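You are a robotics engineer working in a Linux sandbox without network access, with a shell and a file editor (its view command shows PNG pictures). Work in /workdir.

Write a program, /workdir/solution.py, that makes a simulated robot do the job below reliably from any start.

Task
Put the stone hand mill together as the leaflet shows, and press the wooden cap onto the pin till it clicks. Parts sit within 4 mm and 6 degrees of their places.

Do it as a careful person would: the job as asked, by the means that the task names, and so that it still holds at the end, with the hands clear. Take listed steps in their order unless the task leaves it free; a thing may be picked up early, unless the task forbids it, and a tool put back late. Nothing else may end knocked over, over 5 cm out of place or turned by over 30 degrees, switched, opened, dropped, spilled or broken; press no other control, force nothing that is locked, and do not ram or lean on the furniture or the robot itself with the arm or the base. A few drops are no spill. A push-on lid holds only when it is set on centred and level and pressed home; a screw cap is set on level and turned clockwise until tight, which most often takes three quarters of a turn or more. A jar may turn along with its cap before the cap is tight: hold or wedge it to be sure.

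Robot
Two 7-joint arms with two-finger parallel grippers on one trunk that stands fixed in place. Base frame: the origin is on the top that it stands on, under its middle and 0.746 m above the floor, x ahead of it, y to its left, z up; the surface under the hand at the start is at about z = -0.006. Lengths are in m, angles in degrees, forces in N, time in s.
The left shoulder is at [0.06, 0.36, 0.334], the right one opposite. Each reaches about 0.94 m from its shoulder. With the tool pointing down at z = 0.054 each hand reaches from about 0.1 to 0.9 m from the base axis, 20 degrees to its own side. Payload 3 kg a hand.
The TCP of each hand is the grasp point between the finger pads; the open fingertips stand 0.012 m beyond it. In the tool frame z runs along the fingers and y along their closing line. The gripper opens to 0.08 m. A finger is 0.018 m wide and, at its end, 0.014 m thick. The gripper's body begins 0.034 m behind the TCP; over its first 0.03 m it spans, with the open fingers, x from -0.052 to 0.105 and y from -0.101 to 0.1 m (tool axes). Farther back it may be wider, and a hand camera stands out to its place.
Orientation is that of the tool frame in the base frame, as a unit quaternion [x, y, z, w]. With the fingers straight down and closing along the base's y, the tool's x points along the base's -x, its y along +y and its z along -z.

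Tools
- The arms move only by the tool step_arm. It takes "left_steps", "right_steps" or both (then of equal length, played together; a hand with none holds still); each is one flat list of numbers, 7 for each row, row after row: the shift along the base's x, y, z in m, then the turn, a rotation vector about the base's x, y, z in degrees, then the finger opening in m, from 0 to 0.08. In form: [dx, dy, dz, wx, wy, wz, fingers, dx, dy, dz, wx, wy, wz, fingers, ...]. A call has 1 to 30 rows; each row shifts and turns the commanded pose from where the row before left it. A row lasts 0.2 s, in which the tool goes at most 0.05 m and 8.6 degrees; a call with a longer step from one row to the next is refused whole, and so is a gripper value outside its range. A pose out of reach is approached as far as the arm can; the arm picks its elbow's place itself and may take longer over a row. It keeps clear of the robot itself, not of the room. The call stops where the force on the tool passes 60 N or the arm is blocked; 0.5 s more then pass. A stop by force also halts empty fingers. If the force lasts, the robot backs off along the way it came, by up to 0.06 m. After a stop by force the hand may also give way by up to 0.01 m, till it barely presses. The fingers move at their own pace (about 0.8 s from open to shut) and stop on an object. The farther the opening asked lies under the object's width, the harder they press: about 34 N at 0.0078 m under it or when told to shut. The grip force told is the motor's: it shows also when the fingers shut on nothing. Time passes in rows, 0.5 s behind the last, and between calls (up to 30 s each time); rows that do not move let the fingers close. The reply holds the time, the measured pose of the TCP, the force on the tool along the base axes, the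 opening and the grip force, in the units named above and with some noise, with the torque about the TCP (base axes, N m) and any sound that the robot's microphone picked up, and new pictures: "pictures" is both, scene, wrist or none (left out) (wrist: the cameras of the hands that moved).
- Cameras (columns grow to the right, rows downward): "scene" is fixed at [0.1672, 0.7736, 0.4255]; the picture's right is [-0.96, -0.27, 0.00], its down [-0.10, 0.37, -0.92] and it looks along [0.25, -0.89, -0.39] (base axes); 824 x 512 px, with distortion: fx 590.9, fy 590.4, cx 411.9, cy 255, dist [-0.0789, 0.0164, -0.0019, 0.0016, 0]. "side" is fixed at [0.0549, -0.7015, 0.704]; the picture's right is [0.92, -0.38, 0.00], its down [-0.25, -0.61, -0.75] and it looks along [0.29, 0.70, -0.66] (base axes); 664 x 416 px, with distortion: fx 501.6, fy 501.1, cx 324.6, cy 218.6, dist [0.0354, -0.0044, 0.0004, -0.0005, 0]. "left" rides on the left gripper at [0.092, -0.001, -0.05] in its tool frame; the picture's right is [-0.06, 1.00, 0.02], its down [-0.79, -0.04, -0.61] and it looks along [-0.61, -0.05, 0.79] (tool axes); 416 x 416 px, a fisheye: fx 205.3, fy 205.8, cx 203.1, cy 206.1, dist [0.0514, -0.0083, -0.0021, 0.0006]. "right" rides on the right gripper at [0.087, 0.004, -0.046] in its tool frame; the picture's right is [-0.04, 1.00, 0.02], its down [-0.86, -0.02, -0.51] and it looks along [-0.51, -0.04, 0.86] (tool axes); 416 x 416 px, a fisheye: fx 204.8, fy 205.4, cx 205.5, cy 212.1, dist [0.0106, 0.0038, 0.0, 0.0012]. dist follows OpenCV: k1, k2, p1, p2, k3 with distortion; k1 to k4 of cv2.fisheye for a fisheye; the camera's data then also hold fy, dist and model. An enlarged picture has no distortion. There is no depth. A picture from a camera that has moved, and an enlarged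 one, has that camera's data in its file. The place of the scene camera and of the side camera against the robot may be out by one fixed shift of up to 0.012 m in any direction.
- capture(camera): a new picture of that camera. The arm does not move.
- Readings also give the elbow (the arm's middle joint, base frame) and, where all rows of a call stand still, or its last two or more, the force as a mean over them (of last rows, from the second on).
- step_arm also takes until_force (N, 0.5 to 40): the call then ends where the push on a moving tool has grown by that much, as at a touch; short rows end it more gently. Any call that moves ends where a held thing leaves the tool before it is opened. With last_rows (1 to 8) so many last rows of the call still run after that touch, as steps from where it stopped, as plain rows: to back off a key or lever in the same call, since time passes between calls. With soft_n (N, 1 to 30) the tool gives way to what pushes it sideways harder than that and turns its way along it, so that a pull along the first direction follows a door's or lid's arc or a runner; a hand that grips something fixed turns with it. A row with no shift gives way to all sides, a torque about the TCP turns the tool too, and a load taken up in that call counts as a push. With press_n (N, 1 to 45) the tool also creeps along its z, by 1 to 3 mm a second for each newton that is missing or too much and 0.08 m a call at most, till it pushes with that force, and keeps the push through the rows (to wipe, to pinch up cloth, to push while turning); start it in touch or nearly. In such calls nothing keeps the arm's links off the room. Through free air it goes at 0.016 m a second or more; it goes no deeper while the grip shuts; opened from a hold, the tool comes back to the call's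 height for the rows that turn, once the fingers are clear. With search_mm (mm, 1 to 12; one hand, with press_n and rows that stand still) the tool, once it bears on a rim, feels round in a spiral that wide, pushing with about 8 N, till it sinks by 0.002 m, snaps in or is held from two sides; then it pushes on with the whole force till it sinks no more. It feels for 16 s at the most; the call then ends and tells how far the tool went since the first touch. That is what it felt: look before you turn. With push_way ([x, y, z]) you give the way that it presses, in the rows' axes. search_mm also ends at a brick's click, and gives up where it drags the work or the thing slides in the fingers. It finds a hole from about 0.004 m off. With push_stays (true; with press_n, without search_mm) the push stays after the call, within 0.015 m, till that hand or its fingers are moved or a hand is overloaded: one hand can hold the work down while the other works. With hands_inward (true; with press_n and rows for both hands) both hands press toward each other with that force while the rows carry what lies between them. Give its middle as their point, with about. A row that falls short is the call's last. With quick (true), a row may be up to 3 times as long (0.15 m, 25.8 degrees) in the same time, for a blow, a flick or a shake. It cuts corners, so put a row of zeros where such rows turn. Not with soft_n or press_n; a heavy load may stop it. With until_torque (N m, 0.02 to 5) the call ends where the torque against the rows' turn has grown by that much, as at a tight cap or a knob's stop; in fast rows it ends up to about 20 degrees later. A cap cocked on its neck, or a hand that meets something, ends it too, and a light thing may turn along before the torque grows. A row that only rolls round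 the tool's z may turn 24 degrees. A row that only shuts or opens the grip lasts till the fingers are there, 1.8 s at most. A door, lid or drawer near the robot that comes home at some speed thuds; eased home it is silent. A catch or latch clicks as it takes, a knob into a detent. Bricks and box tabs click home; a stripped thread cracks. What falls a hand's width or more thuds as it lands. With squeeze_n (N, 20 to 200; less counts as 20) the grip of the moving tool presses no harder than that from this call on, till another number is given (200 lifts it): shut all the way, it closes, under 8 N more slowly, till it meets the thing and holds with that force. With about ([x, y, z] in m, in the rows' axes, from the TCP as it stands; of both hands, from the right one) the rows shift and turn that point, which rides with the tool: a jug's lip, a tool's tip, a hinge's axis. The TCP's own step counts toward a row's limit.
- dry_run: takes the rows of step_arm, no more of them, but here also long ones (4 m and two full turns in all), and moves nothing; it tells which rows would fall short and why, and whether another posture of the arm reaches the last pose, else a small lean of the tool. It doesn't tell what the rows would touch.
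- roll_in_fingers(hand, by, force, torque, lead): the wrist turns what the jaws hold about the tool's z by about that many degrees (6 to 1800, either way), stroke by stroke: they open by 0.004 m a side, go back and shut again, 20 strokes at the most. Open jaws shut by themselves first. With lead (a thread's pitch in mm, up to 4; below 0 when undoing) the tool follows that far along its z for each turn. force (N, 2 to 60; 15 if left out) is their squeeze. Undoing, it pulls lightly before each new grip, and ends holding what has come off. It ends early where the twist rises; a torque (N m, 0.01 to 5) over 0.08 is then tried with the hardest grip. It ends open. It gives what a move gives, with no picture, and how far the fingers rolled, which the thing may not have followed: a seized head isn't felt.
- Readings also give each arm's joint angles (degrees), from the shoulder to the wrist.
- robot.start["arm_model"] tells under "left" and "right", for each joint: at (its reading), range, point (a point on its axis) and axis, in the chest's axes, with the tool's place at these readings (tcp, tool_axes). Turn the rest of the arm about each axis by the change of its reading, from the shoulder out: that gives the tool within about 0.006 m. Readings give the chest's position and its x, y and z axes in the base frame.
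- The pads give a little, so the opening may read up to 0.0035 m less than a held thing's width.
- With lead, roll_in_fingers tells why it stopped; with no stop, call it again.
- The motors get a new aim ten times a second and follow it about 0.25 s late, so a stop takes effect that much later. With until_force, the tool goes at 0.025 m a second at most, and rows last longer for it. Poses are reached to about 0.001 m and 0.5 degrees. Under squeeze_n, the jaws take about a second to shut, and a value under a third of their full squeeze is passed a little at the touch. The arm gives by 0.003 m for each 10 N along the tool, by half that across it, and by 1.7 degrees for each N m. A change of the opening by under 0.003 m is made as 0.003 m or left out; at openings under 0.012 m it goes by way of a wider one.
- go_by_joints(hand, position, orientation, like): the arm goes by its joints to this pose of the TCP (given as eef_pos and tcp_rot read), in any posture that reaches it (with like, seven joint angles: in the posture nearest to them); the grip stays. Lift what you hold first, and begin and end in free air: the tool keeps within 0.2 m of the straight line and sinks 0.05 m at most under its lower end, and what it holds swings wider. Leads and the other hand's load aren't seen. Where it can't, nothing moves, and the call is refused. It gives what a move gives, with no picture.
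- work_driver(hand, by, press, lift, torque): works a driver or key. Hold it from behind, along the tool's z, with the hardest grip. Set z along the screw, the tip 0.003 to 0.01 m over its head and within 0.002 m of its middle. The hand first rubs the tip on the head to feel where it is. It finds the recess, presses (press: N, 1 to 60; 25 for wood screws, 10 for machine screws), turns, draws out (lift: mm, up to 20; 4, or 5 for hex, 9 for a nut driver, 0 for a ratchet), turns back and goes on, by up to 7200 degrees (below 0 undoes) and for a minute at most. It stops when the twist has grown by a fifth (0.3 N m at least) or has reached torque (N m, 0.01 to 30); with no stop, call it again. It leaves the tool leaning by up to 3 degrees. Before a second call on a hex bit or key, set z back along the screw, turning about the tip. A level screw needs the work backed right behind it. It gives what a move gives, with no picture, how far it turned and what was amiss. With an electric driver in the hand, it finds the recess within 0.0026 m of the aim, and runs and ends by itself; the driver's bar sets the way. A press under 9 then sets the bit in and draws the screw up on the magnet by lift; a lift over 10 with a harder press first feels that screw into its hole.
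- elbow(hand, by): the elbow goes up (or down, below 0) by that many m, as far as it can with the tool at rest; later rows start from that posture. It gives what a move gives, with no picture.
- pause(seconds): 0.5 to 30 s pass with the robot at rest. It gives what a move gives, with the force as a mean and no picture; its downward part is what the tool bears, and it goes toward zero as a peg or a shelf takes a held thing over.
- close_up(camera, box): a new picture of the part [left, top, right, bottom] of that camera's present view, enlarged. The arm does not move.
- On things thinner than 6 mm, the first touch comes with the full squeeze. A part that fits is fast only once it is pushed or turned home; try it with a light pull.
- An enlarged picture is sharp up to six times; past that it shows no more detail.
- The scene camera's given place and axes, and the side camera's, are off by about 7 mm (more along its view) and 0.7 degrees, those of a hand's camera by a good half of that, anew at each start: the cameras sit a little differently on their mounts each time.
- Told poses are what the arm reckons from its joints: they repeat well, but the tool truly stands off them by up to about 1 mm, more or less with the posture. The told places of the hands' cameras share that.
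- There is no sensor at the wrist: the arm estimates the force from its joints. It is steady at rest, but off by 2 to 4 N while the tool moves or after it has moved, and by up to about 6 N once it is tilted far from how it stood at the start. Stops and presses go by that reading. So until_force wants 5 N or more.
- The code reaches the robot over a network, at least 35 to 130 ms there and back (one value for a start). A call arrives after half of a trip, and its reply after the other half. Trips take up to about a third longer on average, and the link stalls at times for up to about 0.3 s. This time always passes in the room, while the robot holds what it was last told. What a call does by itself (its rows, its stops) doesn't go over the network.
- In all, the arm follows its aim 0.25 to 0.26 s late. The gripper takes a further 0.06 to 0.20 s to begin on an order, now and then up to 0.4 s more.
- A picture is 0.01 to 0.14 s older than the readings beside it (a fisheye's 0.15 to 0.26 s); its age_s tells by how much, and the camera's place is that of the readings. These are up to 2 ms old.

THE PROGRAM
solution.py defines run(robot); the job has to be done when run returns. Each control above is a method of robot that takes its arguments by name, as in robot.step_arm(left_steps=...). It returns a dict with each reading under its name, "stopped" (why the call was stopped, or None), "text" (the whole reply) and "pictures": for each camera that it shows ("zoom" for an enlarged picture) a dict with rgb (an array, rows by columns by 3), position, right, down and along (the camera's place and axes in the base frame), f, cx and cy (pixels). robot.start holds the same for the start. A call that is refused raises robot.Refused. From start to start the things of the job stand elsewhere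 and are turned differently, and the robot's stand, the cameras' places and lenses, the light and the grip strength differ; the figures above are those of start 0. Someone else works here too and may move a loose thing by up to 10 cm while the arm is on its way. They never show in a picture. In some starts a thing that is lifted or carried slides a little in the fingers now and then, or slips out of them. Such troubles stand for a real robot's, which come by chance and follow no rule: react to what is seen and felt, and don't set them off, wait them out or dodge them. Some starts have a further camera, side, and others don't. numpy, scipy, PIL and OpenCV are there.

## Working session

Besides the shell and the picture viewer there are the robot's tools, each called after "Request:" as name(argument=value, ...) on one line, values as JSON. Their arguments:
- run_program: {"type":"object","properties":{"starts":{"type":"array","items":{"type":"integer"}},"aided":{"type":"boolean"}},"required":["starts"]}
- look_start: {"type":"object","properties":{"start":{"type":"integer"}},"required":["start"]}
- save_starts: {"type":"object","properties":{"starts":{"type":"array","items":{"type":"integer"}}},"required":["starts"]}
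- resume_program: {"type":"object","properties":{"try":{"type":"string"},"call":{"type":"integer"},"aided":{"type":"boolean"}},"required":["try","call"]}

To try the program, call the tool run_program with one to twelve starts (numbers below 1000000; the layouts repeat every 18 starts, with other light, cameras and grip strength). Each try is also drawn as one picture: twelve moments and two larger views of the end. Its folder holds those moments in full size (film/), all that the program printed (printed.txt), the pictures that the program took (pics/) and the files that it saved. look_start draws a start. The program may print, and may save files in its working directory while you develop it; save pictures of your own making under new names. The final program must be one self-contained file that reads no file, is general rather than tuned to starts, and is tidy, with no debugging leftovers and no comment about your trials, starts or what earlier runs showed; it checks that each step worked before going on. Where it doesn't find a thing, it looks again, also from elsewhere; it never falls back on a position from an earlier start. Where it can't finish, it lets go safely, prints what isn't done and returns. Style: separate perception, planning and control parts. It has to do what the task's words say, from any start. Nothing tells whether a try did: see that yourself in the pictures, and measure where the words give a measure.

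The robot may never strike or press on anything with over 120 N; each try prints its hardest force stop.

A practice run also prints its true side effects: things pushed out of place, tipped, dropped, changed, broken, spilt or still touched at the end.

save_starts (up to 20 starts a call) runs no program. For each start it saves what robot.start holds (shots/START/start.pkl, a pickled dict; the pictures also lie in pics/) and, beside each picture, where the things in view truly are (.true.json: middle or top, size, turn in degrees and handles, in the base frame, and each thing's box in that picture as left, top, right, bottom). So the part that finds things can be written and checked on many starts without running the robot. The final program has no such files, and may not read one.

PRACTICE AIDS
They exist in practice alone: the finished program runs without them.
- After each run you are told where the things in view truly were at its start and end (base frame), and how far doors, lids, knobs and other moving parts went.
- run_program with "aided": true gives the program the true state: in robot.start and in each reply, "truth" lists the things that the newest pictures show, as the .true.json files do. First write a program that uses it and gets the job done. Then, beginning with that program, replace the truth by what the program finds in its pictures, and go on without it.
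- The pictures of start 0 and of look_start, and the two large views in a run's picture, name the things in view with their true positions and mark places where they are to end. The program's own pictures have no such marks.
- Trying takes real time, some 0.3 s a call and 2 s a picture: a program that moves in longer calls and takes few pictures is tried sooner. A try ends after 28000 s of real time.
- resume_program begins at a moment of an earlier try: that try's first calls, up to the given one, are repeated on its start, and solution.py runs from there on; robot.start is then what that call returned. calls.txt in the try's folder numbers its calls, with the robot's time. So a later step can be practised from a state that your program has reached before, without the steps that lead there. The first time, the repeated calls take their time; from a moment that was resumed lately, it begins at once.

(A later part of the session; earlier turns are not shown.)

```bash
cd /workdir && cat src/e_control.py
```

```text
# ======================================================================================
# Control
# ======================================================================================

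ROW_TIME = 0.2
MOST_ROWS = 30
FREE_SPEED, CARRY_SPEED, NEAR_SPEED, TOUCH_SPEED = 0.2, 0.12, 0.04, 0.008

# What each arm looks for at first on its half of the table; what is missed is sought on both halves.
FIRST_SOUGHT = {"left": ["stone"], "right": ["handle", "bridge", "pin", "cap"]}


class Trouble(Exception):
    """Something did not go as planned."""


def paced(path, speed):
    """Poses along the path, one for each row, that start and end gently."""
    turn_speed = min(38, 320 * speed)
    legs = [max(length(origin(b) - origin(a)) / speed, length(turn_between(a, b)) / turn_speed, 1e-6)
            for a, b in zip(path, path[1:])]
    times = np.cumsum([0, *legs])
    ramp = int(np.ceil(speed / NEAR_SPEED))
    count = int(np.ceil(times[-1] / ROW_TIME)) + ramp - 1
    steps = np.minimum(np.minimum(np.arange(count), np.arange(count)[::-1]) + 1, ramp)
    poses = []
    for place in np.interp(np.cumsum(steps) / steps.sum() * times[-1], times, np.arange(len(path))):
        i = min(int(place), len(path) - 2)
        poses.append(blend(path[i], path[i + 1], place - i))
    return poses


class Arm:
    """One arm with its gripper and camera.

    pose is measured, command is the pose that it hunts round; load is the held part, in the tool frame."""

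    def __init__(self, robot, side):
        self.robot, self.side = robot, side
        self.heard_click = False
        self.read(robot.start)
        self.command, self.opening = self.pose, WIDE_OPEN
        self.load, self.load_gap = None, 0.0
        self.camera = HandCamera(robot.capture(camera=side)["pictures"][side], self.pose)
        model = robot.start["arm_model"][side]
        self.limb = Limb(np.add(robot.start["chest position"], model["point"][0]), model, self.camera)

    def read(self, reply):
        self.pose = shift(reply[f"{self.side}_eef_pos"])
        self.pose[:3, :3] = Rotation.from_quat(reply[f"{self.side}_tcp_rot"]).as_matrix()
        self.gap = reply[f"{self.side}_finger_gap"]
        self.posture = np.array(reply[f"{self.side}_joint angles"])
        self.reply = reply

    def steps(self, poses):
        return {f"{self.side}_steps": [float(value) for a, b in zip([self.command, *poses], poses)
                                       for value in (*(origin(b) - origin(a)), *turn_between(a, b), self.opening)]}

    def order(self, control, goal, **arguments):
        """Give the robot an order that is to bring the hand to the goal, and take in its reply."""
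        self.read(control(**arguments))
        self.heard_click |= bool(re.search(r"heard:.*(snap|click)", self.reply["text"]))
        on_course = goal is not None and not self.reply["stopped"] and self.is_at(goal, 2 * MM)
        self.command = blend(goal, self.pose, 0.35) if on_course else self.pose
        if self.load and self.gap < self.load_gap / 2:
            kind, self.load = self.load.kind, None
            raise Trouble(f"the {kind} slipped out of the fingers")

    def play(self, poses, **options):
        self.order(self.robot.step_arm, None if "press_n" in options else poses[-1], **self.steps(poses), **options)

    def swing(self, postures):
        """Go through the postures by the joints, or by rows where that is refused. Tells whether the way was free."""
        for posture in joint_line(postures, 45):
            pose = self.limb.tool(posture)
            try:
                self.order(self.robot.go_by_joints, pose, hand=self.side, position=origin(pose).tolist(),
                           orientation=Rotation.from_matrix(pose[:3, :3]).as_quat().tolist(), like=posture.tolist())
            except self.robot.Refused:
                self.follow([self.limb.tool(step) for step in joint_line([self.posture, posture], 5)], CARRY_SPEED)
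            if self.reply["stopped"] or not self.is_at(pose, 0.01):
                return False
        return True

    def follow(self, path, speed, **options):
        """Go along the path. Tells whether the arm came to its end without being stopped."""
        poses = paced([self.command, *path], speed)
        for first in range(0, len(poses), MOST_ROWS):
            self.play(poses[first:first + MOST_ROWS], **options)
            if self.reply["stopped"]:
                return False
        return True

    def is_at(self, pose, tolerance):
        return (length(origin(pose) - origin(self.pose)) < tolerance
                and length(turn_between(self.pose, pose)) < tolerance / MM)

    def approach(self, pose, speed):
        return self.is_at(pose, 2 * MM) or self.follow([pose], speed)

    def glide(self, pose):
        """Make a short move through free air."""
        if not self.follow([pose], NEAR_SPEED):
            raise Trouble(f"the {self.side} arm was stopped")

    def creep(self, path, force=8):
        """Go slowly along the path, till something is touched. Tells whether the way was free."""
        return self.follow(path, TOUCH_SPEED, until_force=force)

    def rise(self, height, speed=NEAR_SPEED):
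        """Go straight up. After a push the arm first has to unbend, and so it may take two goes."""
        goal = shift(height * Z) @ self.command
        if self.follow([goal], speed) and not self.is_at(goal, 2 * MM):
            self.follow([goal], speed)

    def stay(self, rows, **options):
        self.play([self.command] * rows, **options)

    def set_fingers(self, opening):
        if opening != self.opening:
            self.opening = min(opening, WIDE_OPEN)
            self.stay(2)

    def carried(self):
        """Points on the fingers and their load, in the tool frame."""
        fingers = finger_points(round(max(self.gap, self.opening), 3))
        return np.concatenate([fingers, self.load.surface()]) if self.load else fingers

    def come_to_rest(self):
        """Wait till the hand stands still: a picture is older than the pose that is told with it."""
        for _ in range(5):
            before = self.pose
            self.read(self.robot.pause(seconds=0.5))
            if self.is_at(before, 0.25 * MM):
                return

    def look(self, points=None, margin=0.01):
        """The camera's whole picture, or an enlarged one of the points."""
        self.come_to_rest()
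        if points is None:
            picture = self.robot.capture(camera=self.side)["pictures"][self.side]
        else:
            box = self.camera.frame(self.pose, points, margin)
            picture = self.robot.close_up(camera=self.side, box=box)["pictures"]["zoom"]
        return View(picture, self.camera, self.gap)


class Crew:
    """The two arms: one works while the other waits high above the table."""

    def __init__(self, robot):
        self.arms = {side: Arm(robot, side) for side in ("right", "left")}
        self.limbs = {side: arm.limb for side, arm in self.arms.items()}
        self.scene = Scene([limb.shoulder for limb in self.limbs.values()],
                           np.mean([arm.pose[1, 3] for arm in self.arms.values()]))
        self.working = None

    def heard_click(self):
        return any(arm.heard_click for arm in self.arms.values())

    def raise_hands(self):
        for arm in self.arms.values():
            points = apply(arm.pose, np.concatenate([arm.limb.body(arm.posture), arm.carried()]))
            arm.approach(shift(max(self.scene.free_height - points[:, 2].min(), 0) * Z) @ arm.pose, CARRY_SPEED)

    def move(self, arm, goal, sink=0.0):
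        """Take the arm to a pose in free air, from which it is to sink further. Tells whether there was a way."""
        speed, points = CARRY_SPEED if arm.load else FREE_SPEED, np.concatenate([arm.limb.hand, arm.carried()])
        if length((apply(goal, points) - apply(arm.pose, points))[:, :2]).max() < 0.045 and (goal[2, 3] > arm.pose[2, 3] - 0.01):
            free = arm.follow([goal], speed)
        else:
            postures = crossing(self.scene, arm.limb, arm.posture, goal, arm.carried(), sink)
            if postures is None:
                return False
            arm.limb.barred.append(goal)
            free = (arm.approach(arm.limb.tool(postures[0]), speed) and arm.swing([arm.posture, *postures[1:]])
                    and arm.approach(goal, speed))
            arm.limb.barred.pop()
        if not free or not arm.is_at(goal, 5 * MM):
            arm.limb.barred.append(goal)
            raise Trouble(f"the {arm.side} arm was stopped on its way")
        return True

    def park(self, arm):
        """Take the arm up and out of the other's way."""
        spot = arm.limb.shoulder + 0.25 * Z
        spot[1] = np.clip(spot[1], self.scene.midline - 0.39, self.scene.midline + 0.39)
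        for ahead in (0.38, 0.34, 0.42):
            pose = shift(spot + ahead * X) @ FINGERS_DOWN
            if arm.is_at(pose, 5 * MM) or self.move(arm, pose):
                return

    def call(self, arm):
        if self.working is not arm:
            self.park(next(other for other in self.arms.values() if other is not arm))
            self.working = arm

    def travel(self, arm, goal, sink=0.0):
        self.call(arm)
        return self.move(arm, goal, sink)

    def nearest_first(self, point):
        """The arms in the order in which they suit a place, with a liking for the one at work."""
        return sorted(self.arms.values(),
                      key=lambda arm: max(length((point - arm.limb.shoulder)[:2]), 0.58) - 0.02 * (arm is self.working))


class Scout:
    """Carries the cameras about and keeps the scene up to date."""

    def __init__(self, crew):
        self.crew, self.scene = crew, crew.scene
        self.surveys = itertools.count()

    def aim(self, arm, target, distance, twist, pitch, rise=0.25):
        arm.set_fingers(WIDE_OPEN)
        poses = viewpoints(self.scene, arm.limb, target, distance, twist, pitch, rise)
        return any(self.crew.travel(arm, pose) for pose in itertools.islice(poses, 4))

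    def calibrate(self, arm, height_known):
        """Calibrate the arm's camera on the base. Returns the views and the height of the base's face."""
        face, mirror = self.scene.things["base"].on_axis(BED_HEIGHT), np.sign(arm.limb.shoulder[1])
        wishes = [(0.25, 0, 0), (0.16, 70, 0), (0.17, 0, 28), (0.19, 0, -20), (0.16, -60, 0), (0.17, -120, 10)]
        views = [arm.look(face[None], 0.085) for distance, twist, pitch in wishes
                 if self.aim(arm, face, distance, mirror * twist, pitch)]
        height = calibrate(arm.camera, views, face, 0.047, height_known) if len(views) >= 4 else None
        if height is None:
            raise Trouble(f"the {arm.side} camera's views of the base do not agree")
        return views, height

    def find_base(self, arm):
        """Find the base and the leaflet from above, and take the mill's size and the table's height."""
        scene, views = self.scene, []
        for offsets in ((0.12, -0.12), (-0.3, 0, 0.3)):
            views += [arm.look() for offset in offsets
                      if self.aim(arm, np.array([0.3, scene.midline + offset, scene.table]), 0.42, 0, 15)]
            found = overview(views, scene.spots())
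            if found:
                break
        else:
            raise Trouble("the base and the leaflet are not to be seen")
        scene.add(*found)
        scene.midline = scene.things["base"].middle[1]
        close, height = self.calibrate(arm, False)
        scene.table = height - BED_HEIGHT * MM
        scene.add(*overview(views, scene.spots()))
        base = measure_base(np.array([*scene.things["base"].middle[:2], height]), close)
        if base.score < RECOGNISED:
            raise Trouble("the base could not be measured")
        scene.add(base)
        scene.table, scene.scale = base.pose[2, 3], base.scale

    def survey(self, arm):
        """Pictures of the arm's half of the table; each survey is taken from somewhat other places."""
        base, mirror = origin(self.scene.things["base"].pose), np.sign(arm.limb.shoulder[1])
        nudge = 0.025 * np.sin(next(self.surveys) // 2 * np.array([2.1, 4.2, 0]))
        offsets = [(-0.05, 0.05), (0.06, 0.05), (0.06, 0.2), (-0.05, 0.2), (-0.05, 0.35), (0.06, 0.35)]
        return [arm.look() for x, y in offsets
                if self.aim(arm, np.array([base[0] + x, self.scene.midline + mirror * y, base[2]]) + nudge,
                            0.28, 0, 20)]

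    def close_views(self, subjects, margin):
        """For each subject, given as points: its enlarged pictures from three sides."""
        target = (subjects[0].min(0) + subjects[0].max(0)) / 2
        for arm in self.crew.nearest_first(target):
            way = -1 if (arm.posture * arm.limb.signs)[6] > 0 else 1
            sides = [[arm.look(points, margin) for points in subjects] for twist in (75, 0, -75)
                     if self.aim(arm, target, 0.17, way * twist, 0, 0.08)]
            if len(sides) >= 2:
                return list(zip(*sides))
        return [() for _ in subjects]

    def inspect(self, guess):
        """What a close look shows where a thing is thought to be."""
        return identify(guess, self.close_views([guess.surface()], 0.014)[0], self.scene.others(guess.kind))

    def search(self, kind, views):
        """Look closely at the likeliest places that a survey shows. Tells whether the thing was found."""
        scene, found = self.scene, []
        spots = scene.spots() if kind == "base" else scene.resting_spots()
        for guess in candidates(kind, [scene.scale], spots, views, scene.others(kind), 4):
            found = best_first([*found, self.inspect(guess)])
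            if found[0].score > CERTAIN:
                break
        if not found or found[0].score < RECOGNISED:
            return False
        scene.add(found[0])
        return True

    def look_over(self, arm, kinds):
        """Survey the arm's half of the table for its board and these things. Tells whether all were found."""
        scene, views = self.scene, self.survey(arm)
        half = scene.spots()[(scene.spots()[:, 1] - scene.midline) * arm.limb.shoulder[1] > 0]
        scene.add(*find_board(views, half, scene.scale, scene.others("board", "rack")))
        return all([self.search(kind, views) for kind in kinds])

    def take_stock(self):
        """Calibrate both cameras and find the things on the table."""
        first, second = sorted(self.crew.arms.values(), key=lambda arm: abs(arm.limb.shoulder[1] - self.scene.midline))
        self.find_base(first)
        self.look_over(first, FIRST_SOUGHT[first.side])
        self.calibrate(second, True)
        self.look_over(second, FIRST_SOUGHT[second.side])
        for arm in (second, first):
            missing = [kind for kind in SEATS if kind not in self.scene.things]
            if missing:
                self.look_over(arm, missing)

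    def locate(self, kind):
        """Find a thing afresh: where it was last seen, or else anywhere on the table."""
        scene = self.scene
        last = scene.things.get(kind)
        if last:
            seen = self.inspect(last)
            if seen.score > (RECOGNISED if length(seen.middle - last.middle) < 3 * MM else CERTAIN):
                scene.add(seen)
                return
        if kind != "base":
            scene.things.pop(kind, None)
        near = last.middle if last else origin(self.crew.working.pose)
        for arm in sorted(self.crew.arms.values(), key=lambda arm: (scene.midline - near[1]) * arm.limb.shoulder[1]):
            if self.look_over(arm, [kind]):
                return
        raise Trouble(f"the {kind} is not to be found")

    def review(self):
        """Measure the base and the parts on it afresh; a part that is no longer there is sought."""
        def stayed(thing, seen, least):
            return seen.score > (least if length(seen.middle - thing.middle) < 2 * MM else RECOGNISED)

        scene = self.scene
        base, bed = scene.things["base"], Thing("stone", scene.seat("stone"), scene.scale)
        hidden = ["pin"] if scene.is_seated("pin") and scene.is_seated("stone") else []
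        mounted = [thing for thing in scene.others(*hidden) if thing.kind in SEATS and scene.is_over_bed(thing)]
        small = [thing for thing in mounted if thing.kind in ("pin", "cap")]
        mill = np.concatenate([thing.surface() for thing in [bed, *mounted]])
        views, *details = self.close_views([mill, *(thing.surface() for thing in small)], 0.025)
        seen = refine(base, views, scene.others("base"))
        if not stayed(base, seen, FAINT):
            self.locate("base")
            moved = shift(scene.things["base"].middle - base.middle)
            scene.add(*(scene.things[kind].moved(moved) for kind in hidden), *(thing.moved(moved) for thing in mounted))
            raise Trouble("the base has moved")
        scene.add(seen)
        scene.add(*(scene.things[kind].at(scene.seat(kind)) for kind in hidden))
        for thing in sorted(mounted, key=lambda thing: -thing.middle[2]):
            seen = refine(thing, dict(zip(small, details)).get(thing, views), scene.others(thing.kind))
            if stayed(thing, seen, STILL_THERE):
                scene.add(seen)
            else:
                self.locate(thing.kind)
```

```bash
cd /workdir && cat src/f_task.py
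```

```text
class Fitter:
    """Picks the parts up and puts them in their places."""

    def __init__(self, crew):
        self.crew, self.scene = crew, crew.scene

    def go(self, arm, goal, sink):
        if not self.crew.travel(arm, goal, sink):
            arm.limb.barred.append(goal)
            raise Trouble(f"the {arm.side} arm cannot get to its work")

    def choose(self, thing):
        """The best move for the part to which, and through which, its arm finds a way."""
        for _ in range(12):
            plan = next_move(self.scene, self.crew.limbs, thing)
            if plan is None:
                break
            arm, fingers = self.crew.arms[plan.side], finger_points(round(plan.grip.opening, 3))
            there = crossing(self.scene, arm.limb, arm.posture, plan.grip.tool, fingers)
            loaded = np.concatenate([fingers, to_local(plan.grip.tool, plan.grip.held.surface())])
            if there and crossing(self.scene, arm.limb, there[-1], plan.end, loaded):
                return plan
            arm.limb.barred.append(plan.end if there else plan.grip.tool)
        raise Trouble(f"there is no way to take hold of the {thing.kind}")

    def confirm(self, arm, thing, tolerance):
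        """Check from where the hand is that the part still lies in its place."""
        view = arm.look(thing.surface(), 0.012)
        seen = track(thing, view, self.scene.others(thing.kind))
        if seen.score < 0.4 or length(seen.middle - thing.middle) > tolerance:
            raise Trouble(f"the {thing.kind} is no longer where it was")
        return seen

    def pick(self, arm, thing, grip):
        hold, settling = inverse(thing.pose) @ grip.tool, inverse(thing.pose) @ grip.held.pose
        tips = apply(grip.tool, finger_points(round(grip.opening, 3)))[:, 2].min()
        height = thing.surface()[:, 2].max() + 0.012 - tips
        arm.set_fingers(grip.opening)
        self.go(arm, shift(height * Z) @ grip.tool, height)
        thing = self.confirm(arm, thing, 6 * MM)
        arm.glide(shift(height * Z) @ thing.pose @ hold)
        if not arm.creep([thing.pose @ hold]) and not arm.is_at(thing.pose @ hold, 1.5 * MM):
            raise Trouble(f"the fingers met something beside the {thing.kind}")
        thing = self.confirm(arm, thing, 3 * MM)
        arm.set_fingers(0)
        if not 0.6 < arm.gap / (THICKNESS[thing.kind] * thing.mm) < 1.5:
            arm.set_fingers(grip.opening)
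            raise Trouble(f"the fingers did not close on the {thing.kind}")
        arm.load, arm.load_gap = thing.at(inverse(arm.pose) @ thing.pose @ settling), arm.gap
        arm.rise(0.008, TOUCH_SPEED)
        arm.rise(0.022)
        del self.scene.things[thing.kind]
        self.check_load(arm)

    def check_load(self, arm):
        """See how the part sits in the fingers."""
        view = arm.look(apply(arm.pose, arm.load.surface()), 0.008)
        held = find_held(arm.load.moved(arm.pose), view, self.scene.others())
        if held.score < 0.35:
            raise Trouble(f"the {held.kind} cannot be made out in the fingers")
        arm.load = held.moved(inverse(arm.pose))

    def release(self, arm):
        """Open the fingers a little and draw them up clear of the part."""
        thing, arm.load = arm.load.moved(arm.pose), None
        self.scene.add(thing)
        if thing.kind == "stone":
            arm.opening = arm.gap + 3.5 * MM
            outward = unit((origin(arm.pose) - thing.middle) * (X + Y))
            arm.play([shift(outward * MM) @ arm.command] * 4)
        else:
            arm.set_fingers(arm.gap + 10 * MM)
        tips = apply(arm.pose, finger_points(round(arm.gap, 3)))[:, 2].min()
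        arm.rise(0.012, 2 * TOUCH_SPEED)
        arm.rise(max(thing.surface()[:, 2].max() - tips, 0.02))

    def set_down(self, arm, goal):
        """Put the held part down on the table."""
        self.go(arm, shift(0.02 * Z) @ goal.pose @ inverse(arm.load.pose), 0.02)
        self.check_load(arm)
        tool = goal.pose @ inverse(arm.load.pose)
        arm.glide(shift(0.012 * Z) @ tool)
        arm.creep([tool], 20 if goal.kind == "stone" else 6)
        self.release(arm)

    def put_away(self, arm):
        """Get rid of the held part: on a free spot of the table, or else on whatever lies below it."""
        held = arm.load.moved(arm.pose)
        goals = resting_poses([held], free_spots(self.scene, {arm.side: arm.limb}, held))
        tools = [goal.pose @ inverse(arm.load.pose) for goal in goals]
        costs = [posture_cost(arm.limb, tool) + crowding_cost(self.scene, arm.limb, tool, arm.gap + 0.01, goal)
                 for goal, tool in zip(goals, tools)]
        for i in np.argsort(costs)[:10]:
            if costs[i] < np.inf and self.crew.travel(arm, shift(0.02 * Z) @ tools[i], 0.02):
                self.set_down(arm, goals[i])
                return
        arm.creep([shift((self.scene.table - apply(arm.pose, arm.carried())[:, 2].min()) * Z) @ arm.command])
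        self.release(arm)

    def sight(self, arm, kind):
        """Measure, past the held part, the things that are to take it."""
        scene = self.scene
        held = arm.load.moved(arm.pose)
        for name in TAKERS[kind]:
            thing = scene.things[name]
            if name == "pin":
                view = arm.look(thing.on_axis(PIN_SHOULDER)[None], 0.022)
            else:
                view = arm.look(thing.surface(), 0.004)
            seen = track(thing, view, [held, *scene.others(name)])
            if seen.score < 0.4:
                raise Trouble(f"the {name} is not where it was")
            scene.add(seen)

    def way_in(self, arm, goal):
        """The tool poses that lead the held part from just above its first touch to its place."""
        stroke, short = STROKES[goal.kind].way, STROKES[goal.kind].short
        tool = goal.pose @ inverse(arm.load.pose)
        up = goal.mm * Z
        if goal.kind == "stone":
            outward = unit((origin(tool) - goal.middle) * (X + Y)) * MM
            offsets = [4 * outward + (stroke + 3) * up, 4 * outward + 8 * up, 0.8 * outward]
        elif goal.kind in ("bridge", "cap"):
            to_tip = (self.scene.things["pin"].on_axis(PIN_LENGTH) - goal.middle) * (X + Y)
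            offsets = [to_tip + (stroke + 3) * up, to_tip + (stroke - 7) * up]
            offsets += [(SLOT_DEPTH + 3) * up, short * up] if goal.kind == "bridge" else []
        else:
            offsets = [(stroke + 3) * up, short * up]
        return [shift(offset) @ tool for offset in offsets]

    def insert(self, arm, goal):
        """Lead the held part into its place and let it go; where it catches, look again and feel for the way."""
        kind, stroke = goal.kind, STROKES[goal.kind]
        variant = inverse(self.scene.seat(kind)) @ goal.pose
        for attempt in range(4):
            pose = lookout(self.scene, arm.limb, self.way_in(arm, goal)[0], arm.load, arm.gap)
            self.go(arm, pose, 0.015 + stroke.way * MM)
            self.sight(arm, kind)
            self.check_load(arm)
            goal = goal.at(self.scene.seat(kind) @ variant)
            entry, *way = self.way_in(arm, goal)
            arm.glide(entry)
            arm.creep(way, stroke.force)
            if attempt and kind != "stone" and arm.pose[2, 3] - way[-1][2, 3] > stroke.allowance * MM:
                arm.stay(3, press_n=8, search_mm=4, push_way=[0, 0, -1])
                arm.creep([shift(min(way[-1][2, 3] - arm.pose[2, 3], 0) * Z) @ arm.command], 6)
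            if arm.pose[2, 3] - way[-1][2, 3] < stroke.allowance * MM:
                self.release(arm)
                return
            arm.rise(entry[2, 3] - arm.pose[2, 3] + 5 * MM)
        raise Trouble(f"the {kind} does not go into its place")

    def advance(self, kind):
        """Put the part in its place, or else on the table where it lies more handily. Tells which it was."""
        thing = self.scene.things[kind]
        plan = self.choose(thing)
        arm = self.crew.arms[plan.side]
        self.pick(arm, thing, plan.grip)
        if plan.final:
            self.insert(arm, plan.goal.moved(shift(-STROKES[kind].short * thing.mm * Z)))
        else:
            self.set_down(arm, plan.goal)
        return plan.final

    def press_cap(self):
        """Press the cap home with shut fingers, harder and harder till it clicks."""
        cap = self.scene.things["cap"]
        top = cap.on_axis(cap.shape.height)
        for arm, twist in itertools.product(self.crew.nearest_first(top), (0, 50, -50)):
            tool = shift(top + FINGERTIP * Z) @ turn((arm.limb.bearing(top) + twist) * Z) @ FINGERS_DOWN
            arm.set_fingers(0)
            if self.crew.travel(arm, shift(8 * MM * Z) @ tool, 0.02):
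                break
        else:
            raise Trouble("no hand can get above the cap")
        if arm.creep([shift(-0.012 * Z) @ tool]):
            raise Trouble("the fingers did not meet the cap")
        for force in (18, 32, 45):
            arm.stay(6, press_n=force)
            if self.crew.heard_click():
                break
        else:
            arm.follow([shift(-3 * MM * Z) @ arm.command], TOUCH_SPEED / 4, until_force=7)
        arm.rise(0.03)


class Job:
    """Takes the leaflet's steps in their order and sees that each has worked before the next."""

    MOST_ROUNDS, MOST_TROUBLES = 30, 5

    def __init__(self, robot):
        self.crew = Crew(robot)
        self.scene, self.scout, self.fitter = self.crew.scene, Scout(self.crew), Fitter(self.crew)
        self.setbacks = Trouble, robot.Refused
        self.stock_taken = self.cap_pressed = self.in_doubt = False

    def open_steps(self):
        return [kind for kind in SEATS if not self.scene.is_seated(kind) or (kind == "cap" and not self.cap_pressed)]

    def free_hands(self):
        for arm in self.crew.arms.values():
            if arm.load:
                self.fitter.put_away(arm)

    def do_step(self, kind):
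        if not self.stock_taken:
            self.crew.raise_hands()
            self.scout.take_stock()
            self.stock_taken, self.in_doubt = True, False
        if self.in_doubt or kind not in self.scene.things:
            self.free_hands()
            self.crew.raise_hands()
            self.scout.locate(kind)
            self.scout.review()
            self.in_doubt = False
        elif kind == "cap" and self.scene.is_capped():
            self.fitter.press_cap()
            self.cap_pressed = True
            self.scout.review()
        elif self.fitter.advance(kind):
            self.scout.review()
        else:
            self.scout.locate(kind)

    def assemble(self):
        troubles = 0
        for _ in range(self.MOST_ROUNDS):
            if not self.open_steps() or troubles == self.MOST_TROUBLES:
                return
            try:
                self.do_step(self.open_steps()[0])
            except self.setbacks as trouble:
                print(f"Trouble: {trouble}.")
                self.in_doubt = True
                troubles += 1

    def withdraw(self):
        try:
            self.free_hands()
            for arm in self.crew.arms.values():
                self.crew.park(arm)
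        except self.setbacks as trouble:
            print(f"Trouble: {trouble}.")

    def report(self):
        for kind in self.open_steps():
            print(f"Not done: the {kind} is not home.")
        if not self.open_steps():
            print("The mill is assembled" + ("." if self.crew.heard_click() else ", but the cap was not heard to click."))


def run(robot):
    job = Job(robot)
    job.assemble()
    job.withdraw()
    job.report()
```

```bash
cd /workdir && cat src/c_finding.py && cat src/b_perception.py
```

```text
# How each thing may rest: its tilt, and the turns to try with it (degrees).
ATTITUDES = {
    "base": [(0, [0])],
    "stone": [(0, range(0, 180, 15))],
    "pin": [(0, [0]), (90, range(0, 360, 10))],
    "bridge": [(0, range(0, 180, 8)), (10, range(0, 360, 10)), (90, range(0, 90, 30))],
    "cap": [(0, [0]), (90, range(0, 360, 60)), (180, [0])],
    "handle": [(0, [0]), (86, range(0, 360, 10))],
    "board": [(0, range(0, 90, 3))],
    "leaflet": [(0, range(-24, 25, 2))],
}
SIZES = np.arange(0.88, 1.13, 0.04)
CELL = 0.06
CERTAIN, RECOGNISED, STILL_THERE, FAINT = 0.68, 0.52, 0.42, 0.35


def doubted(thing, obstacles):
    """The thing with its score lowered as far as it cuts into others."""
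    return replace(thing, score=thing.score - thing.overlap(obstacles))


def candidates(kind, scales, spots, views, obstacles=(), count=1):
    """The likeliest places of a thing that rests near one of the spots, the best first."""
    guesses = [Thing(kind, turn(yaw * Z) @ turn(tilt * Y), scale).set_down(0 * Z)
               for scale in scales for tilt, yaws in ATTITUDES[kind] for yaw in yaws]
    steps = span_of(CELL / 2, 3 * MM)
    found = sweep(guesses, spots, lattice(steps, steps, [0]), views, obstacles)[:150]
    return distinct(best_first(doubted(thing, obstacles) for thing in found), 0.02, count)


def look_alikes(thing):
    """The thing in those poses that are hard to tell apart from afar."""
    turns = {
        "stone": [0 * Z, 180 * Z],
        "pin": [0 * X, 180 * X],
        "handle": [0 * X, 180 * X],
        "bridge": [angle * X for angle in range(0, 180, 30)],
        "cap": [0 * X, 180 * X, *(apply(turn(angle * Z), 90 * X) for angle in range(0, 360, 60))],
        "rack": [angle * Z for angle in range(0, 360, 90)],
    }.get(thing.kind, [0 * Z])
    return [thing.moved(turn_about(thing.middle, thing.pose[:3, :3] @ degrees)) for degrees in turns]


def refine(guess, views, obstacles):
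    """The exact pose of a thing that lies within a centimetre of the guess, from close views."""
    freedom = SLIDING if guess.kind == "base" else FREE
    rough = fit(guess, views, freedom, 6 * MM, obstacles)
    starts = [guess, *(rough.moved(shift(step * axis(rough.pose))) for step in span_of(freedom[2] / 2, 5 * MM))]
    return best_first(doubted(fit(start, views, freedom, 3 * MM, obstacles), obstacles) for start in starts)[0]


def identify(guess, views, obstacles):
    """The same for a thing that may also lie another way round."""
    return best_first([refine(thing, views, obstacles) for thing in look_alikes(guess)])[0]


def overview(views, spots):
    """The base and the leaflet, roughly; nothing unless both are seen."""
    found = candidates("base", SIZES, spots, views) + candidates("leaflet", [1.0], spots, views)
    return found if len(found) == 2 and found[0].score > 0.46 and found[1].score > 0.38 else []


def measure_base(face, views):
    """The base, with its size, from close views and a first guess at the middle of its face."""
    guesses = [Thing("base", shift(face - BED_HEIGHT * scale * MM * Z), scale) for scale in SIZES]
    best = best_first([fit(guess, views[:3], LEVEL_AND_SIZE, 6 * MM) for guess in guesses])[0]
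    return fit(best, views, LEVEL_AND_SIZE, 2 * MM)


def find_board(views, spots, scale, obstacles):
    """The board that lies near one of the spots, with sockets or without; nothing if none is seen."""
    found = candidates("board", [scale], spots, views, obstacles)
    if not found:
        return []
    racks = [fit(rack, views, SLIDING) for rack in look_alikes(replace(found[0], kind="rack"))]
    racks = best_first(racks)
    if racks[0].score > racks[-1].score + 0.06 and racks[0].score > 0.3:
        return racks[:1]
    near = spots[length(spots - found[0].middle) < 1.5 * CELL]
    return [board for board in candidates("board", SIZES, near, views, obstacles) if board.score > 0.45]


def track(thing, view, obstacles):
    """A thing that may have slid a little since it was measured."""
    return best_first([fit(thing, [view], SLIDING, reach * MM, obstacles) for reach in (1.5, 3, 6)])[0]


def find_held(thing, view, obstacles):
    """A part between the fingers, where it may have slid along the pads or turned about their line."""
    give = 0.1 if thing.kind in ("stone", "bridge") else 0.01
    freedom = (4 * MM, 1 * MM, 4 * MM, give, 0.2, give, 0)
    best = best_first([fit(thing, [view], freedom, reach * MM, obstacles, view.tool) for reach in (2, 5)])[0]
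    if best.score > 0.6:
        return best
    slips = [view.tool @ shift(np.array([x, 0, z]) * MM) @ turn(angle * Y) @ inverse(view.tool)
             for x, z, angle in lattice((-6, 0, 6), (0, 6), (-15, 0, 15))]
    return best_first([best, *(fit(thing.moved(slip), [view], freedom, 5 * MM, obstacles, view.tool)
                               for slip in slips)])[0]
# ======================================================================================
# Perception
# ======================================================================================

EDGE_CONTRAST = 0.02
DIRECTIONS = 12


def camera_pose(picture):
    pose = shift(picture["position"])
    axes = np.column_stack([picture["right"], picture["down"], picture["along"]])
    pose[:3, :3] = Rotation.from_matrix(axes).as_matrix()
    return pose


def lens_project(lens, points):
    """Pixels of points given in the camera's frame."""
    centre = np.array([lens["cx"], lens["cy"]])
    if lens.get("model") != "fisheye":
        return points[..., :2] / np.maximum(points[..., 2:], 1e-4) * lens["f"] + centre
    angle = np.arctan2(length(points[..., :2]), points[..., 2])[..., None]
    bent = angle * np.polyval([*lens["dist"][::-1], 1], np.minimum(angle, 1.4) ** 2)
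    return unit(points[..., :2]) * bent * [lens["f"], lens["fy"]] + centre


def sample(image, pixels):
    pixels = np.clip(pixels, -1e4, 1e4).astype(np.float32)
    return cv2.remap(image, pixels[..., 0], pixels[..., 1], cv2.INTER_LINEAR)


def peak_offset(before, peak, after):
    return np.clip(0.5 * (before - after) / np.minimum(before - 2 * peak + after, -1e-9), -1, 1)


class HandCamera:
    """A hand's camera: its told place on the tool, and the correction that calibration finds."""

    def __init__(self, picture, tool):
        self.lens = picture
        self.told_mount = inverse(tool) @ camera_pose(picture)
        self.correction = np.eye(4)

    @property
    def mount(self):
        return self.told_mount @ self.correction

    def preview(self, tool, gap):
        """A view that tells what the camera would see from a tool pose."""
        right, down, along, position = (tool @ self.told_mount)[:3].T
        return View(dict(self.lens, right=right, down=down, along=along, position=position), self, gap)

    def frame(self, tool, points, margin):
        """The square part of the camera's picture that holds the points with a margin round them."""
        local = to_local(tool @ self.mount, points)
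        pixels = lens_project(self.lens, local)
        size = min(self.lens["rgb"].shape[:2])
        half = np.ptp(pixels, axis=0).max() / 2 + self.lens["f"] * margin / length(local).min()
        half = np.clip(half, size / 14, size / 3)
        centre = np.clip((pixels.min(0) + pixels.max(0)) / 2, half, size - half)
        return [int(v) for v in (*(centre - half), *(centre + half))]


class View:
    """One picture of a hand camera."""

    def __init__(self, picture, camera, gap):
        self.picture, self.camera, self.gap = picture, camera, gap
        self.told_pose = camera_pose(picture)
        self.tool = self.told_pose @ inverse(camera.told_mount)
        self.size = np.array(picture["rgb"].shape[1::-1])

    @property
    def pose(self):
        return self.told_pose @ self.camera.correction

    @property
    def eye(self):
        return origin(self.pose)

    def project(self, points):
        return lens_project(self.picture, to_local(self.pose, points))

    def on_level(self, pixels, height):
        """Where the rays through pixels of an enlarged picture meet a level plane."""
        flat = (pixels - [self.picture["cx"], self.picture["cy"]]) / self.picture["f"]
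        rays = np.column_stack([flat, np.ones(len(flat))]) @ self.pose[:3, :3].T
        return self.eye + rays * (height - self.eye[2]) / rays[:, 2:]

    def linearise(self, points, tangents):
        """Pixels of edge points, their change per metre of shift, and the edges' normals."""
        pixels = self.project(points[:, None] + np.vstack([0 * Z, 1e-4 * np.eye(3)]))
        rate = (pixels[:, 1:] - pixels[:, :1]) / 1e-4
        along = unit(np.einsum("ni,nij->nj", tangents, rate))
        return pixels[:, 0], rate, along[:, ::-1] * [-1, 1]

    def shows(self, points, obstacles=()):
        """Which points lie in the picture, hidden neither by the hand nor by the obstacles."""
        pixels = self.project(points)
        shown = ((pixels > 4) & (pixels < self.size - 5)).all(1)
        shown &= unit(points - self.eye) @ axis(self.pose) > 0.5
        for frame, low, high in [*finger_boxes(self.gap), PALM_BOX]:
            eye = to_local(self.tool @ frame, self.eye)
            rays = to_local(self.tool @ frame, points) - eye + 1e-12
            near, far = (low - 0.7 * MM - eye) / rays, (high + 0.7 * MM - eye) / rays
            enter, leave = np.minimum(near, far).max(1), np.maximum(near, far).min(1)
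            shown &= ~((enter < leave) & (enter < 1) & (leave > 0))
        steps = np.cumsum(np.linspace(1, 9, 28))[:, None] * MM
        for thing in obstacles:
            trail = points[shown, None] + unit(self.eye - points[shown])[:, None] * steps
            near = length(trail - thing.middle) < thing.extent
            near[near] = thing.distance(trail[near]) < -0.15 * MM
            shown[shown] = ~near.any(1)
        return shown

    @cached_property
    def colour(self):
        return cv2.GaussianBlur(self.picture["rgb"].astype(np.float32), (0, 0), 0.9)

    @cached_property
    def tensor(self):
        """Products of the colour gradients (xx, xy, yy), relative to the brightness nearby."""
        level = 8 * (cv2.GaussianBlur(self.colour.mean(2), (0, 0), 8)[..., None] + 15)
        gx = cv2.Sobel(self.colour, cv2.CV_32F, 1, 0) / level
        gy = cv2.Sobel(self.colour, cv2.CV_32F, 0, 1) / level
        gx, gy = (2 * g - g.mean(2, keepdims=True) for g in (gx, gy))
        return np.dstack([(gx * gx).mean(2), (gx * gy).mean(2), (gy * gy).mean(2)])

    @staticmethod
    def contrast(tensor, nx, ny):
        """The strength of an edge with this normal; edges that run another way count for nothing."""
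        xx, xy, yy = np.moveaxis(tensor, -1, 0)
        across = xx * nx * nx + 2 * xy * nx * ny + yy * ny * ny
        return np.sqrt(np.maximum(across - 5 * (xx + yy - across), 0))

    def profiles(self, pixels, normals, offsets):
        """Edge strength at offsets along each normal, averaged over a short piece of the edge."""
        line = pixels[:, None] + normals[:, None] * offsets[:, None]
        along = normals[:, None, ::-1] * [-1, 1]
        tensor = sum(sample(self.tensor, line + k * along) for k in (-1.5, 0, 1.5)) / 3
        return self.contrast(tensor, normals[:, :1], normals[:, 1:])

    @cached_property
    def edge_maps(self):
        """For each direction, how surely such an edge passes within a pixel or so."""
        maps = []
        for angle in np.arange(DIRECTIONS) * np.pi / DIRECTIONS:
            strength = self.contrast(self.tensor, np.cos(angle), np.sin(angle)).astype(np.float32)
            usual = cv2.GaussianBlur(strength, (0, 0), 7)
            sure = strength / (strength + usual + EDGE_CONTRAST)
            maps.append(cv2.GaussianBlur(cv2.dilate(sure, np.ones((3, 3))), (0, 0), 0.6))
        return np.array(maps)


def visible_outline(thing, view, obstacles):
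    points, tangents = thing.outline(view.eye)
    shown = view.shows(points, [thing, *obstacles])
    return points[shown], tangents[shown]


def match_edges(view, points, tangents, reach):
    """For each outline point: its offset to the picture's edge nearby (pixels), how sure that
    edge is, and how the offset changes when the point shifts."""
    pixels, rate, normals = view.linearise(points, tangents)
    gain = np.einsum("nij,nj->ni", rate, normals)
    span = np.clip(reach * np.median(length(gain)), 2, 40)
    offsets = np.arange(-np.ceil(span) - 1, np.ceil(span) + 2)
    strength = view.profiles(pixels, normals, offsets)
    before, middle, after = strength[:, :-2], strength[:, 1:-1], strength[:, 2:]
    sure = middle / (middle + EDGE_CONTRAST) * ((middle >= before) & (middle > after))
    best = np.arange(len(points)), (sure * np.exp(-(offsets[1:-1] / span) ** 2)).argmax(1)
    return offsets[1:-1][best[1]] + peak_offset(before[best], middle[best], after[best]), sure[best], gain, span


def agreement(thing, views, obstacles=()):
    """How much of the thing's visible outline lies on edges of the pictures, from 0 to 1."""
    marks = []
    for view in views:
        points, tangents = visible_outline(thing, view, obstacles)
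        if len(points) >= 8:
            offset, sure, _, span = match_edges(view, points, tangents, 0.8 * MM)
            marks.append(np.minimum(2 * sure, 1) * np.exp(-(offset / (0.6 * span)) ** 2))
    return float(np.concatenate(marks).mean()) if marks else 0.0


FREE = (0.02, 0.02, 0.02, 0.5, 0.5, 0.5, 0)
SLIDING = (0.02, 0.02, 0, 0, 0, 0.5, 0)
LEVEL_AND_SIZE = (0.02, 0.02, 0.02, 0, 0, 0.5, 0.1)


def fit(thing, views, freedom=FREE, reach=4 * MM, obstacles=(), frame=np.eye(4)):
    """Move the thing till its outline lies on the pictures' edges.

    freedom tells how far it is expected to shift (m) and turn (rad) along the axes of frame,
    and to change in size."""
    spread = np.diag(np.array(freedom, float))
    spread[:3], spread[3:6] = frame[:3, :3] @ spread[:3], frame[:3, :3] @ spread[3:6]
    travelled = np.zeros(7)
    for window in np.geomspace(reach, 0.7 * MM, 9):
        rows, offsets, weights, spans = [], [], [], []
        for view in views:
            points, tangents = visible_outline(thing, view, obstacles)
            if len(points) < 8:
                continue
            offset, sure, gain, span = match_edges(view, points, tangents, window)
            arm = points - thing.middle
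            rows.append(np.column_stack([gain, np.cross(arm, gain), (arm * gain).sum(1)]) @ spread)
            offsets.append(offset)
            weights.append(0.2 * sure ** 2)
            spans.append(np.full(len(points), span))
        if not rows:
            return replace(thing, score=0.0)
        rows, offsets, weights, spans = map(np.concatenate, (rows, offsets, weights, spans))
        step = np.zeros(7)
        for softness in (1, 0.5, 0.3, 0.3):
            weighted = rows.T * weights / (1 + ((offsets - rows @ step) / (softness * spans)) ** 2) ** 2
            step = np.linalg.solve(weighted @ rows + np.eye(7), weighted @ offsets - travelled)
        travelled += step
        change = spread @ step
        grown = replace(thing, scale=thing.scale * (1 + change[6]))
        thing = grown.moved(shift(thing.middle + change[:3]) @ turn(np.degrees(change[3:6])) @ shift(-grown.middle))
    return replace(thing, score=agreement(thing, views, obstacles))


def sweep(guesses, spots, shifts, views, obstacles=()):
    """Try each guess, moved to each spot and by each small shift; the best matches come first."""
    found = []
    detail = 48 if len(guesses) > 30 else 96
    shifts = shifts.astype(np.float32)
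    for spot in spots:
        things = [guess.moved(shift(spot)) for guess in guesses]
        top = things[0].middle + Z * min(things[0].extent, 0.03)
        seeing = [view for view in views if view.shows(top[None], obstacles)[0]]
        seeing = sorted(seeing, key=lambda view: length(view.eye - spot) / view.picture["f"])[:4]
        if len(seeing) < min(2, len(views)):
            continue
        total = np.full((len(things), len(shifts)), 0.15)
        for view in seeing:
            outlines = [np.stack(thing.outline(view.eye)) for thing in things]
            points, tangents = np.concatenate(
                [line[:, np.linspace(0, line.shape[1] - 1, detail).astype(int)] for line in outlines], 1)
            pixels, rate, normals = view.linearise(points, tangents)
            way = np.round(np.arctan2(normals[:, 1], normals[:, 0]) / np.pi * DIRECTIONS).astype(int) % DIRECTIONS
            column, row = (np.clip((pixels[:, i:i + 1] + 0.5).astype(np.float32)
                                   + rate[..., i].astype(np.float32) @ shifts.T, 0, view.size[i] - 1).astype(np.int32)
                           for i in (0, 1))
            marks = view.edge_maps.ravel()[(way[:, None] * view.size[1] + row) * view.size[0] + column]
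            total += marks.reshape(len(things), detail, -1).mean(1)
        total /= len(seeing) + 0.5
        for i in np.argsort(-total.max(1))[:4]:
            found.append(replace(things[i].moved(shift(shifts[total[i].argmax()])), score=total[i].max()))
    return best_first(found)


def best_first(things):
    return sorted(things, key=lambda thing: -thing.score)


def distinct(things, spacing, count):
    kept = []
    for thing in things:
        if all(length(thing.middle - other.middle) > spacing for other in kept):
            kept.append(thing)
        if len(kept) == count:
            break
    return kept


def match_speckles(views, centre, radius, reach):
    """Pixels of the same patches of a stone's speckled top in all views: (patch, view, 2)."""
    pitch, half = 0.4 * MM, 22
    ticks = span_of(radius + reach + 0.012, pitch)
    ground = centre + np.dstack([*np.meshgrid(ticks, ticks), np.zeros((len(ticks),) * 2)])
    pitch, slack = ticks[1] - ticks[0], round(reach / pitch)
    flats = []
    for view in views:
        grey = np.log(sample(view.colour, view.project(ground)).mean(2) + 10)
        flats.append(np.clip(grey - cv2.GaussianBlur(grey, (0, 0), 4), -0.1, 0.1))
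    patches = []
    for k, angle in enumerate(np.radians(np.arange(0, 360, 15))):
        out = np.array([np.cos(angle), np.sin(angle)]) * radius * (1 - 0.2 * (k % 2))
        x, y = np.round(len(ticks) // 2 + out / pitch).astype(int)
        patch, wide = flats[0][y - half:y + half + 1, x - half:x + half + 1], half + slack
        pixels = []
        for view, flat in zip(views, flats):
            match = cv2.matchTemplate(flat[y - wide:y + wide + 1, x - wide:x + wide + 1], patch, cv2.TM_CCOEFF_NORMED)
            i, j = np.add(cv2.minMaxLoc(match[1:-1, 1:-1])[3], 1)
            if match[j, i] > 0.5:
                moved = [i + peak_offset(*match[j, i - 1:i + 2]) - slack,
                         j + peak_offset(*match[j - 1:j + 2, i]) - slack, 0]
                pixels.append(view.project(ground[y, x] + np.array(moved) * pitch))
        if len(pixels) == len(views):
            patches.append(pixels)
    return np.array(patches)


def calibrate(camera, views, centre, radius, height_known):
    """Correct the camera's place so that its views of a level speckled face agree.

    Returns the face's height, or None if they cannot be made to agree."""
    def scatter(values):
        camera.correction = shift(values[:3] * MM) @ turn(values[3:6])
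        points = np.array([view.on_level(patches[:, k], values[6] * MM)[:, :2] for k, view in enumerate(views)])
        return np.concatenate([(points - points.mean(0)).ravel() / MM, 0.05 * values[:3], 0.5 * values[3:6],
                               20 * height_known * (values[6:] - centre[2] / MM)])

    camera.correction = np.eye(4)
    values = np.array([0, 0, 0, 0, 0, 0, centre[2] / MM])
    for reach in (32 * MM, 3 * MM):
        patches = match_speckles(views, np.array([*centre[:2], values[6] * MM]), radius, reach)
        if len(patches) < 6:
            break
        values = least_squares(scatter, values, loss="soft_l1", f_scale=0.2).x
        error = np.median(np.abs(scatter(values)))
    else:
        if error < 0.3:
            return values[6] * MM
    camera.correction = np.eye(4)
    return None
```

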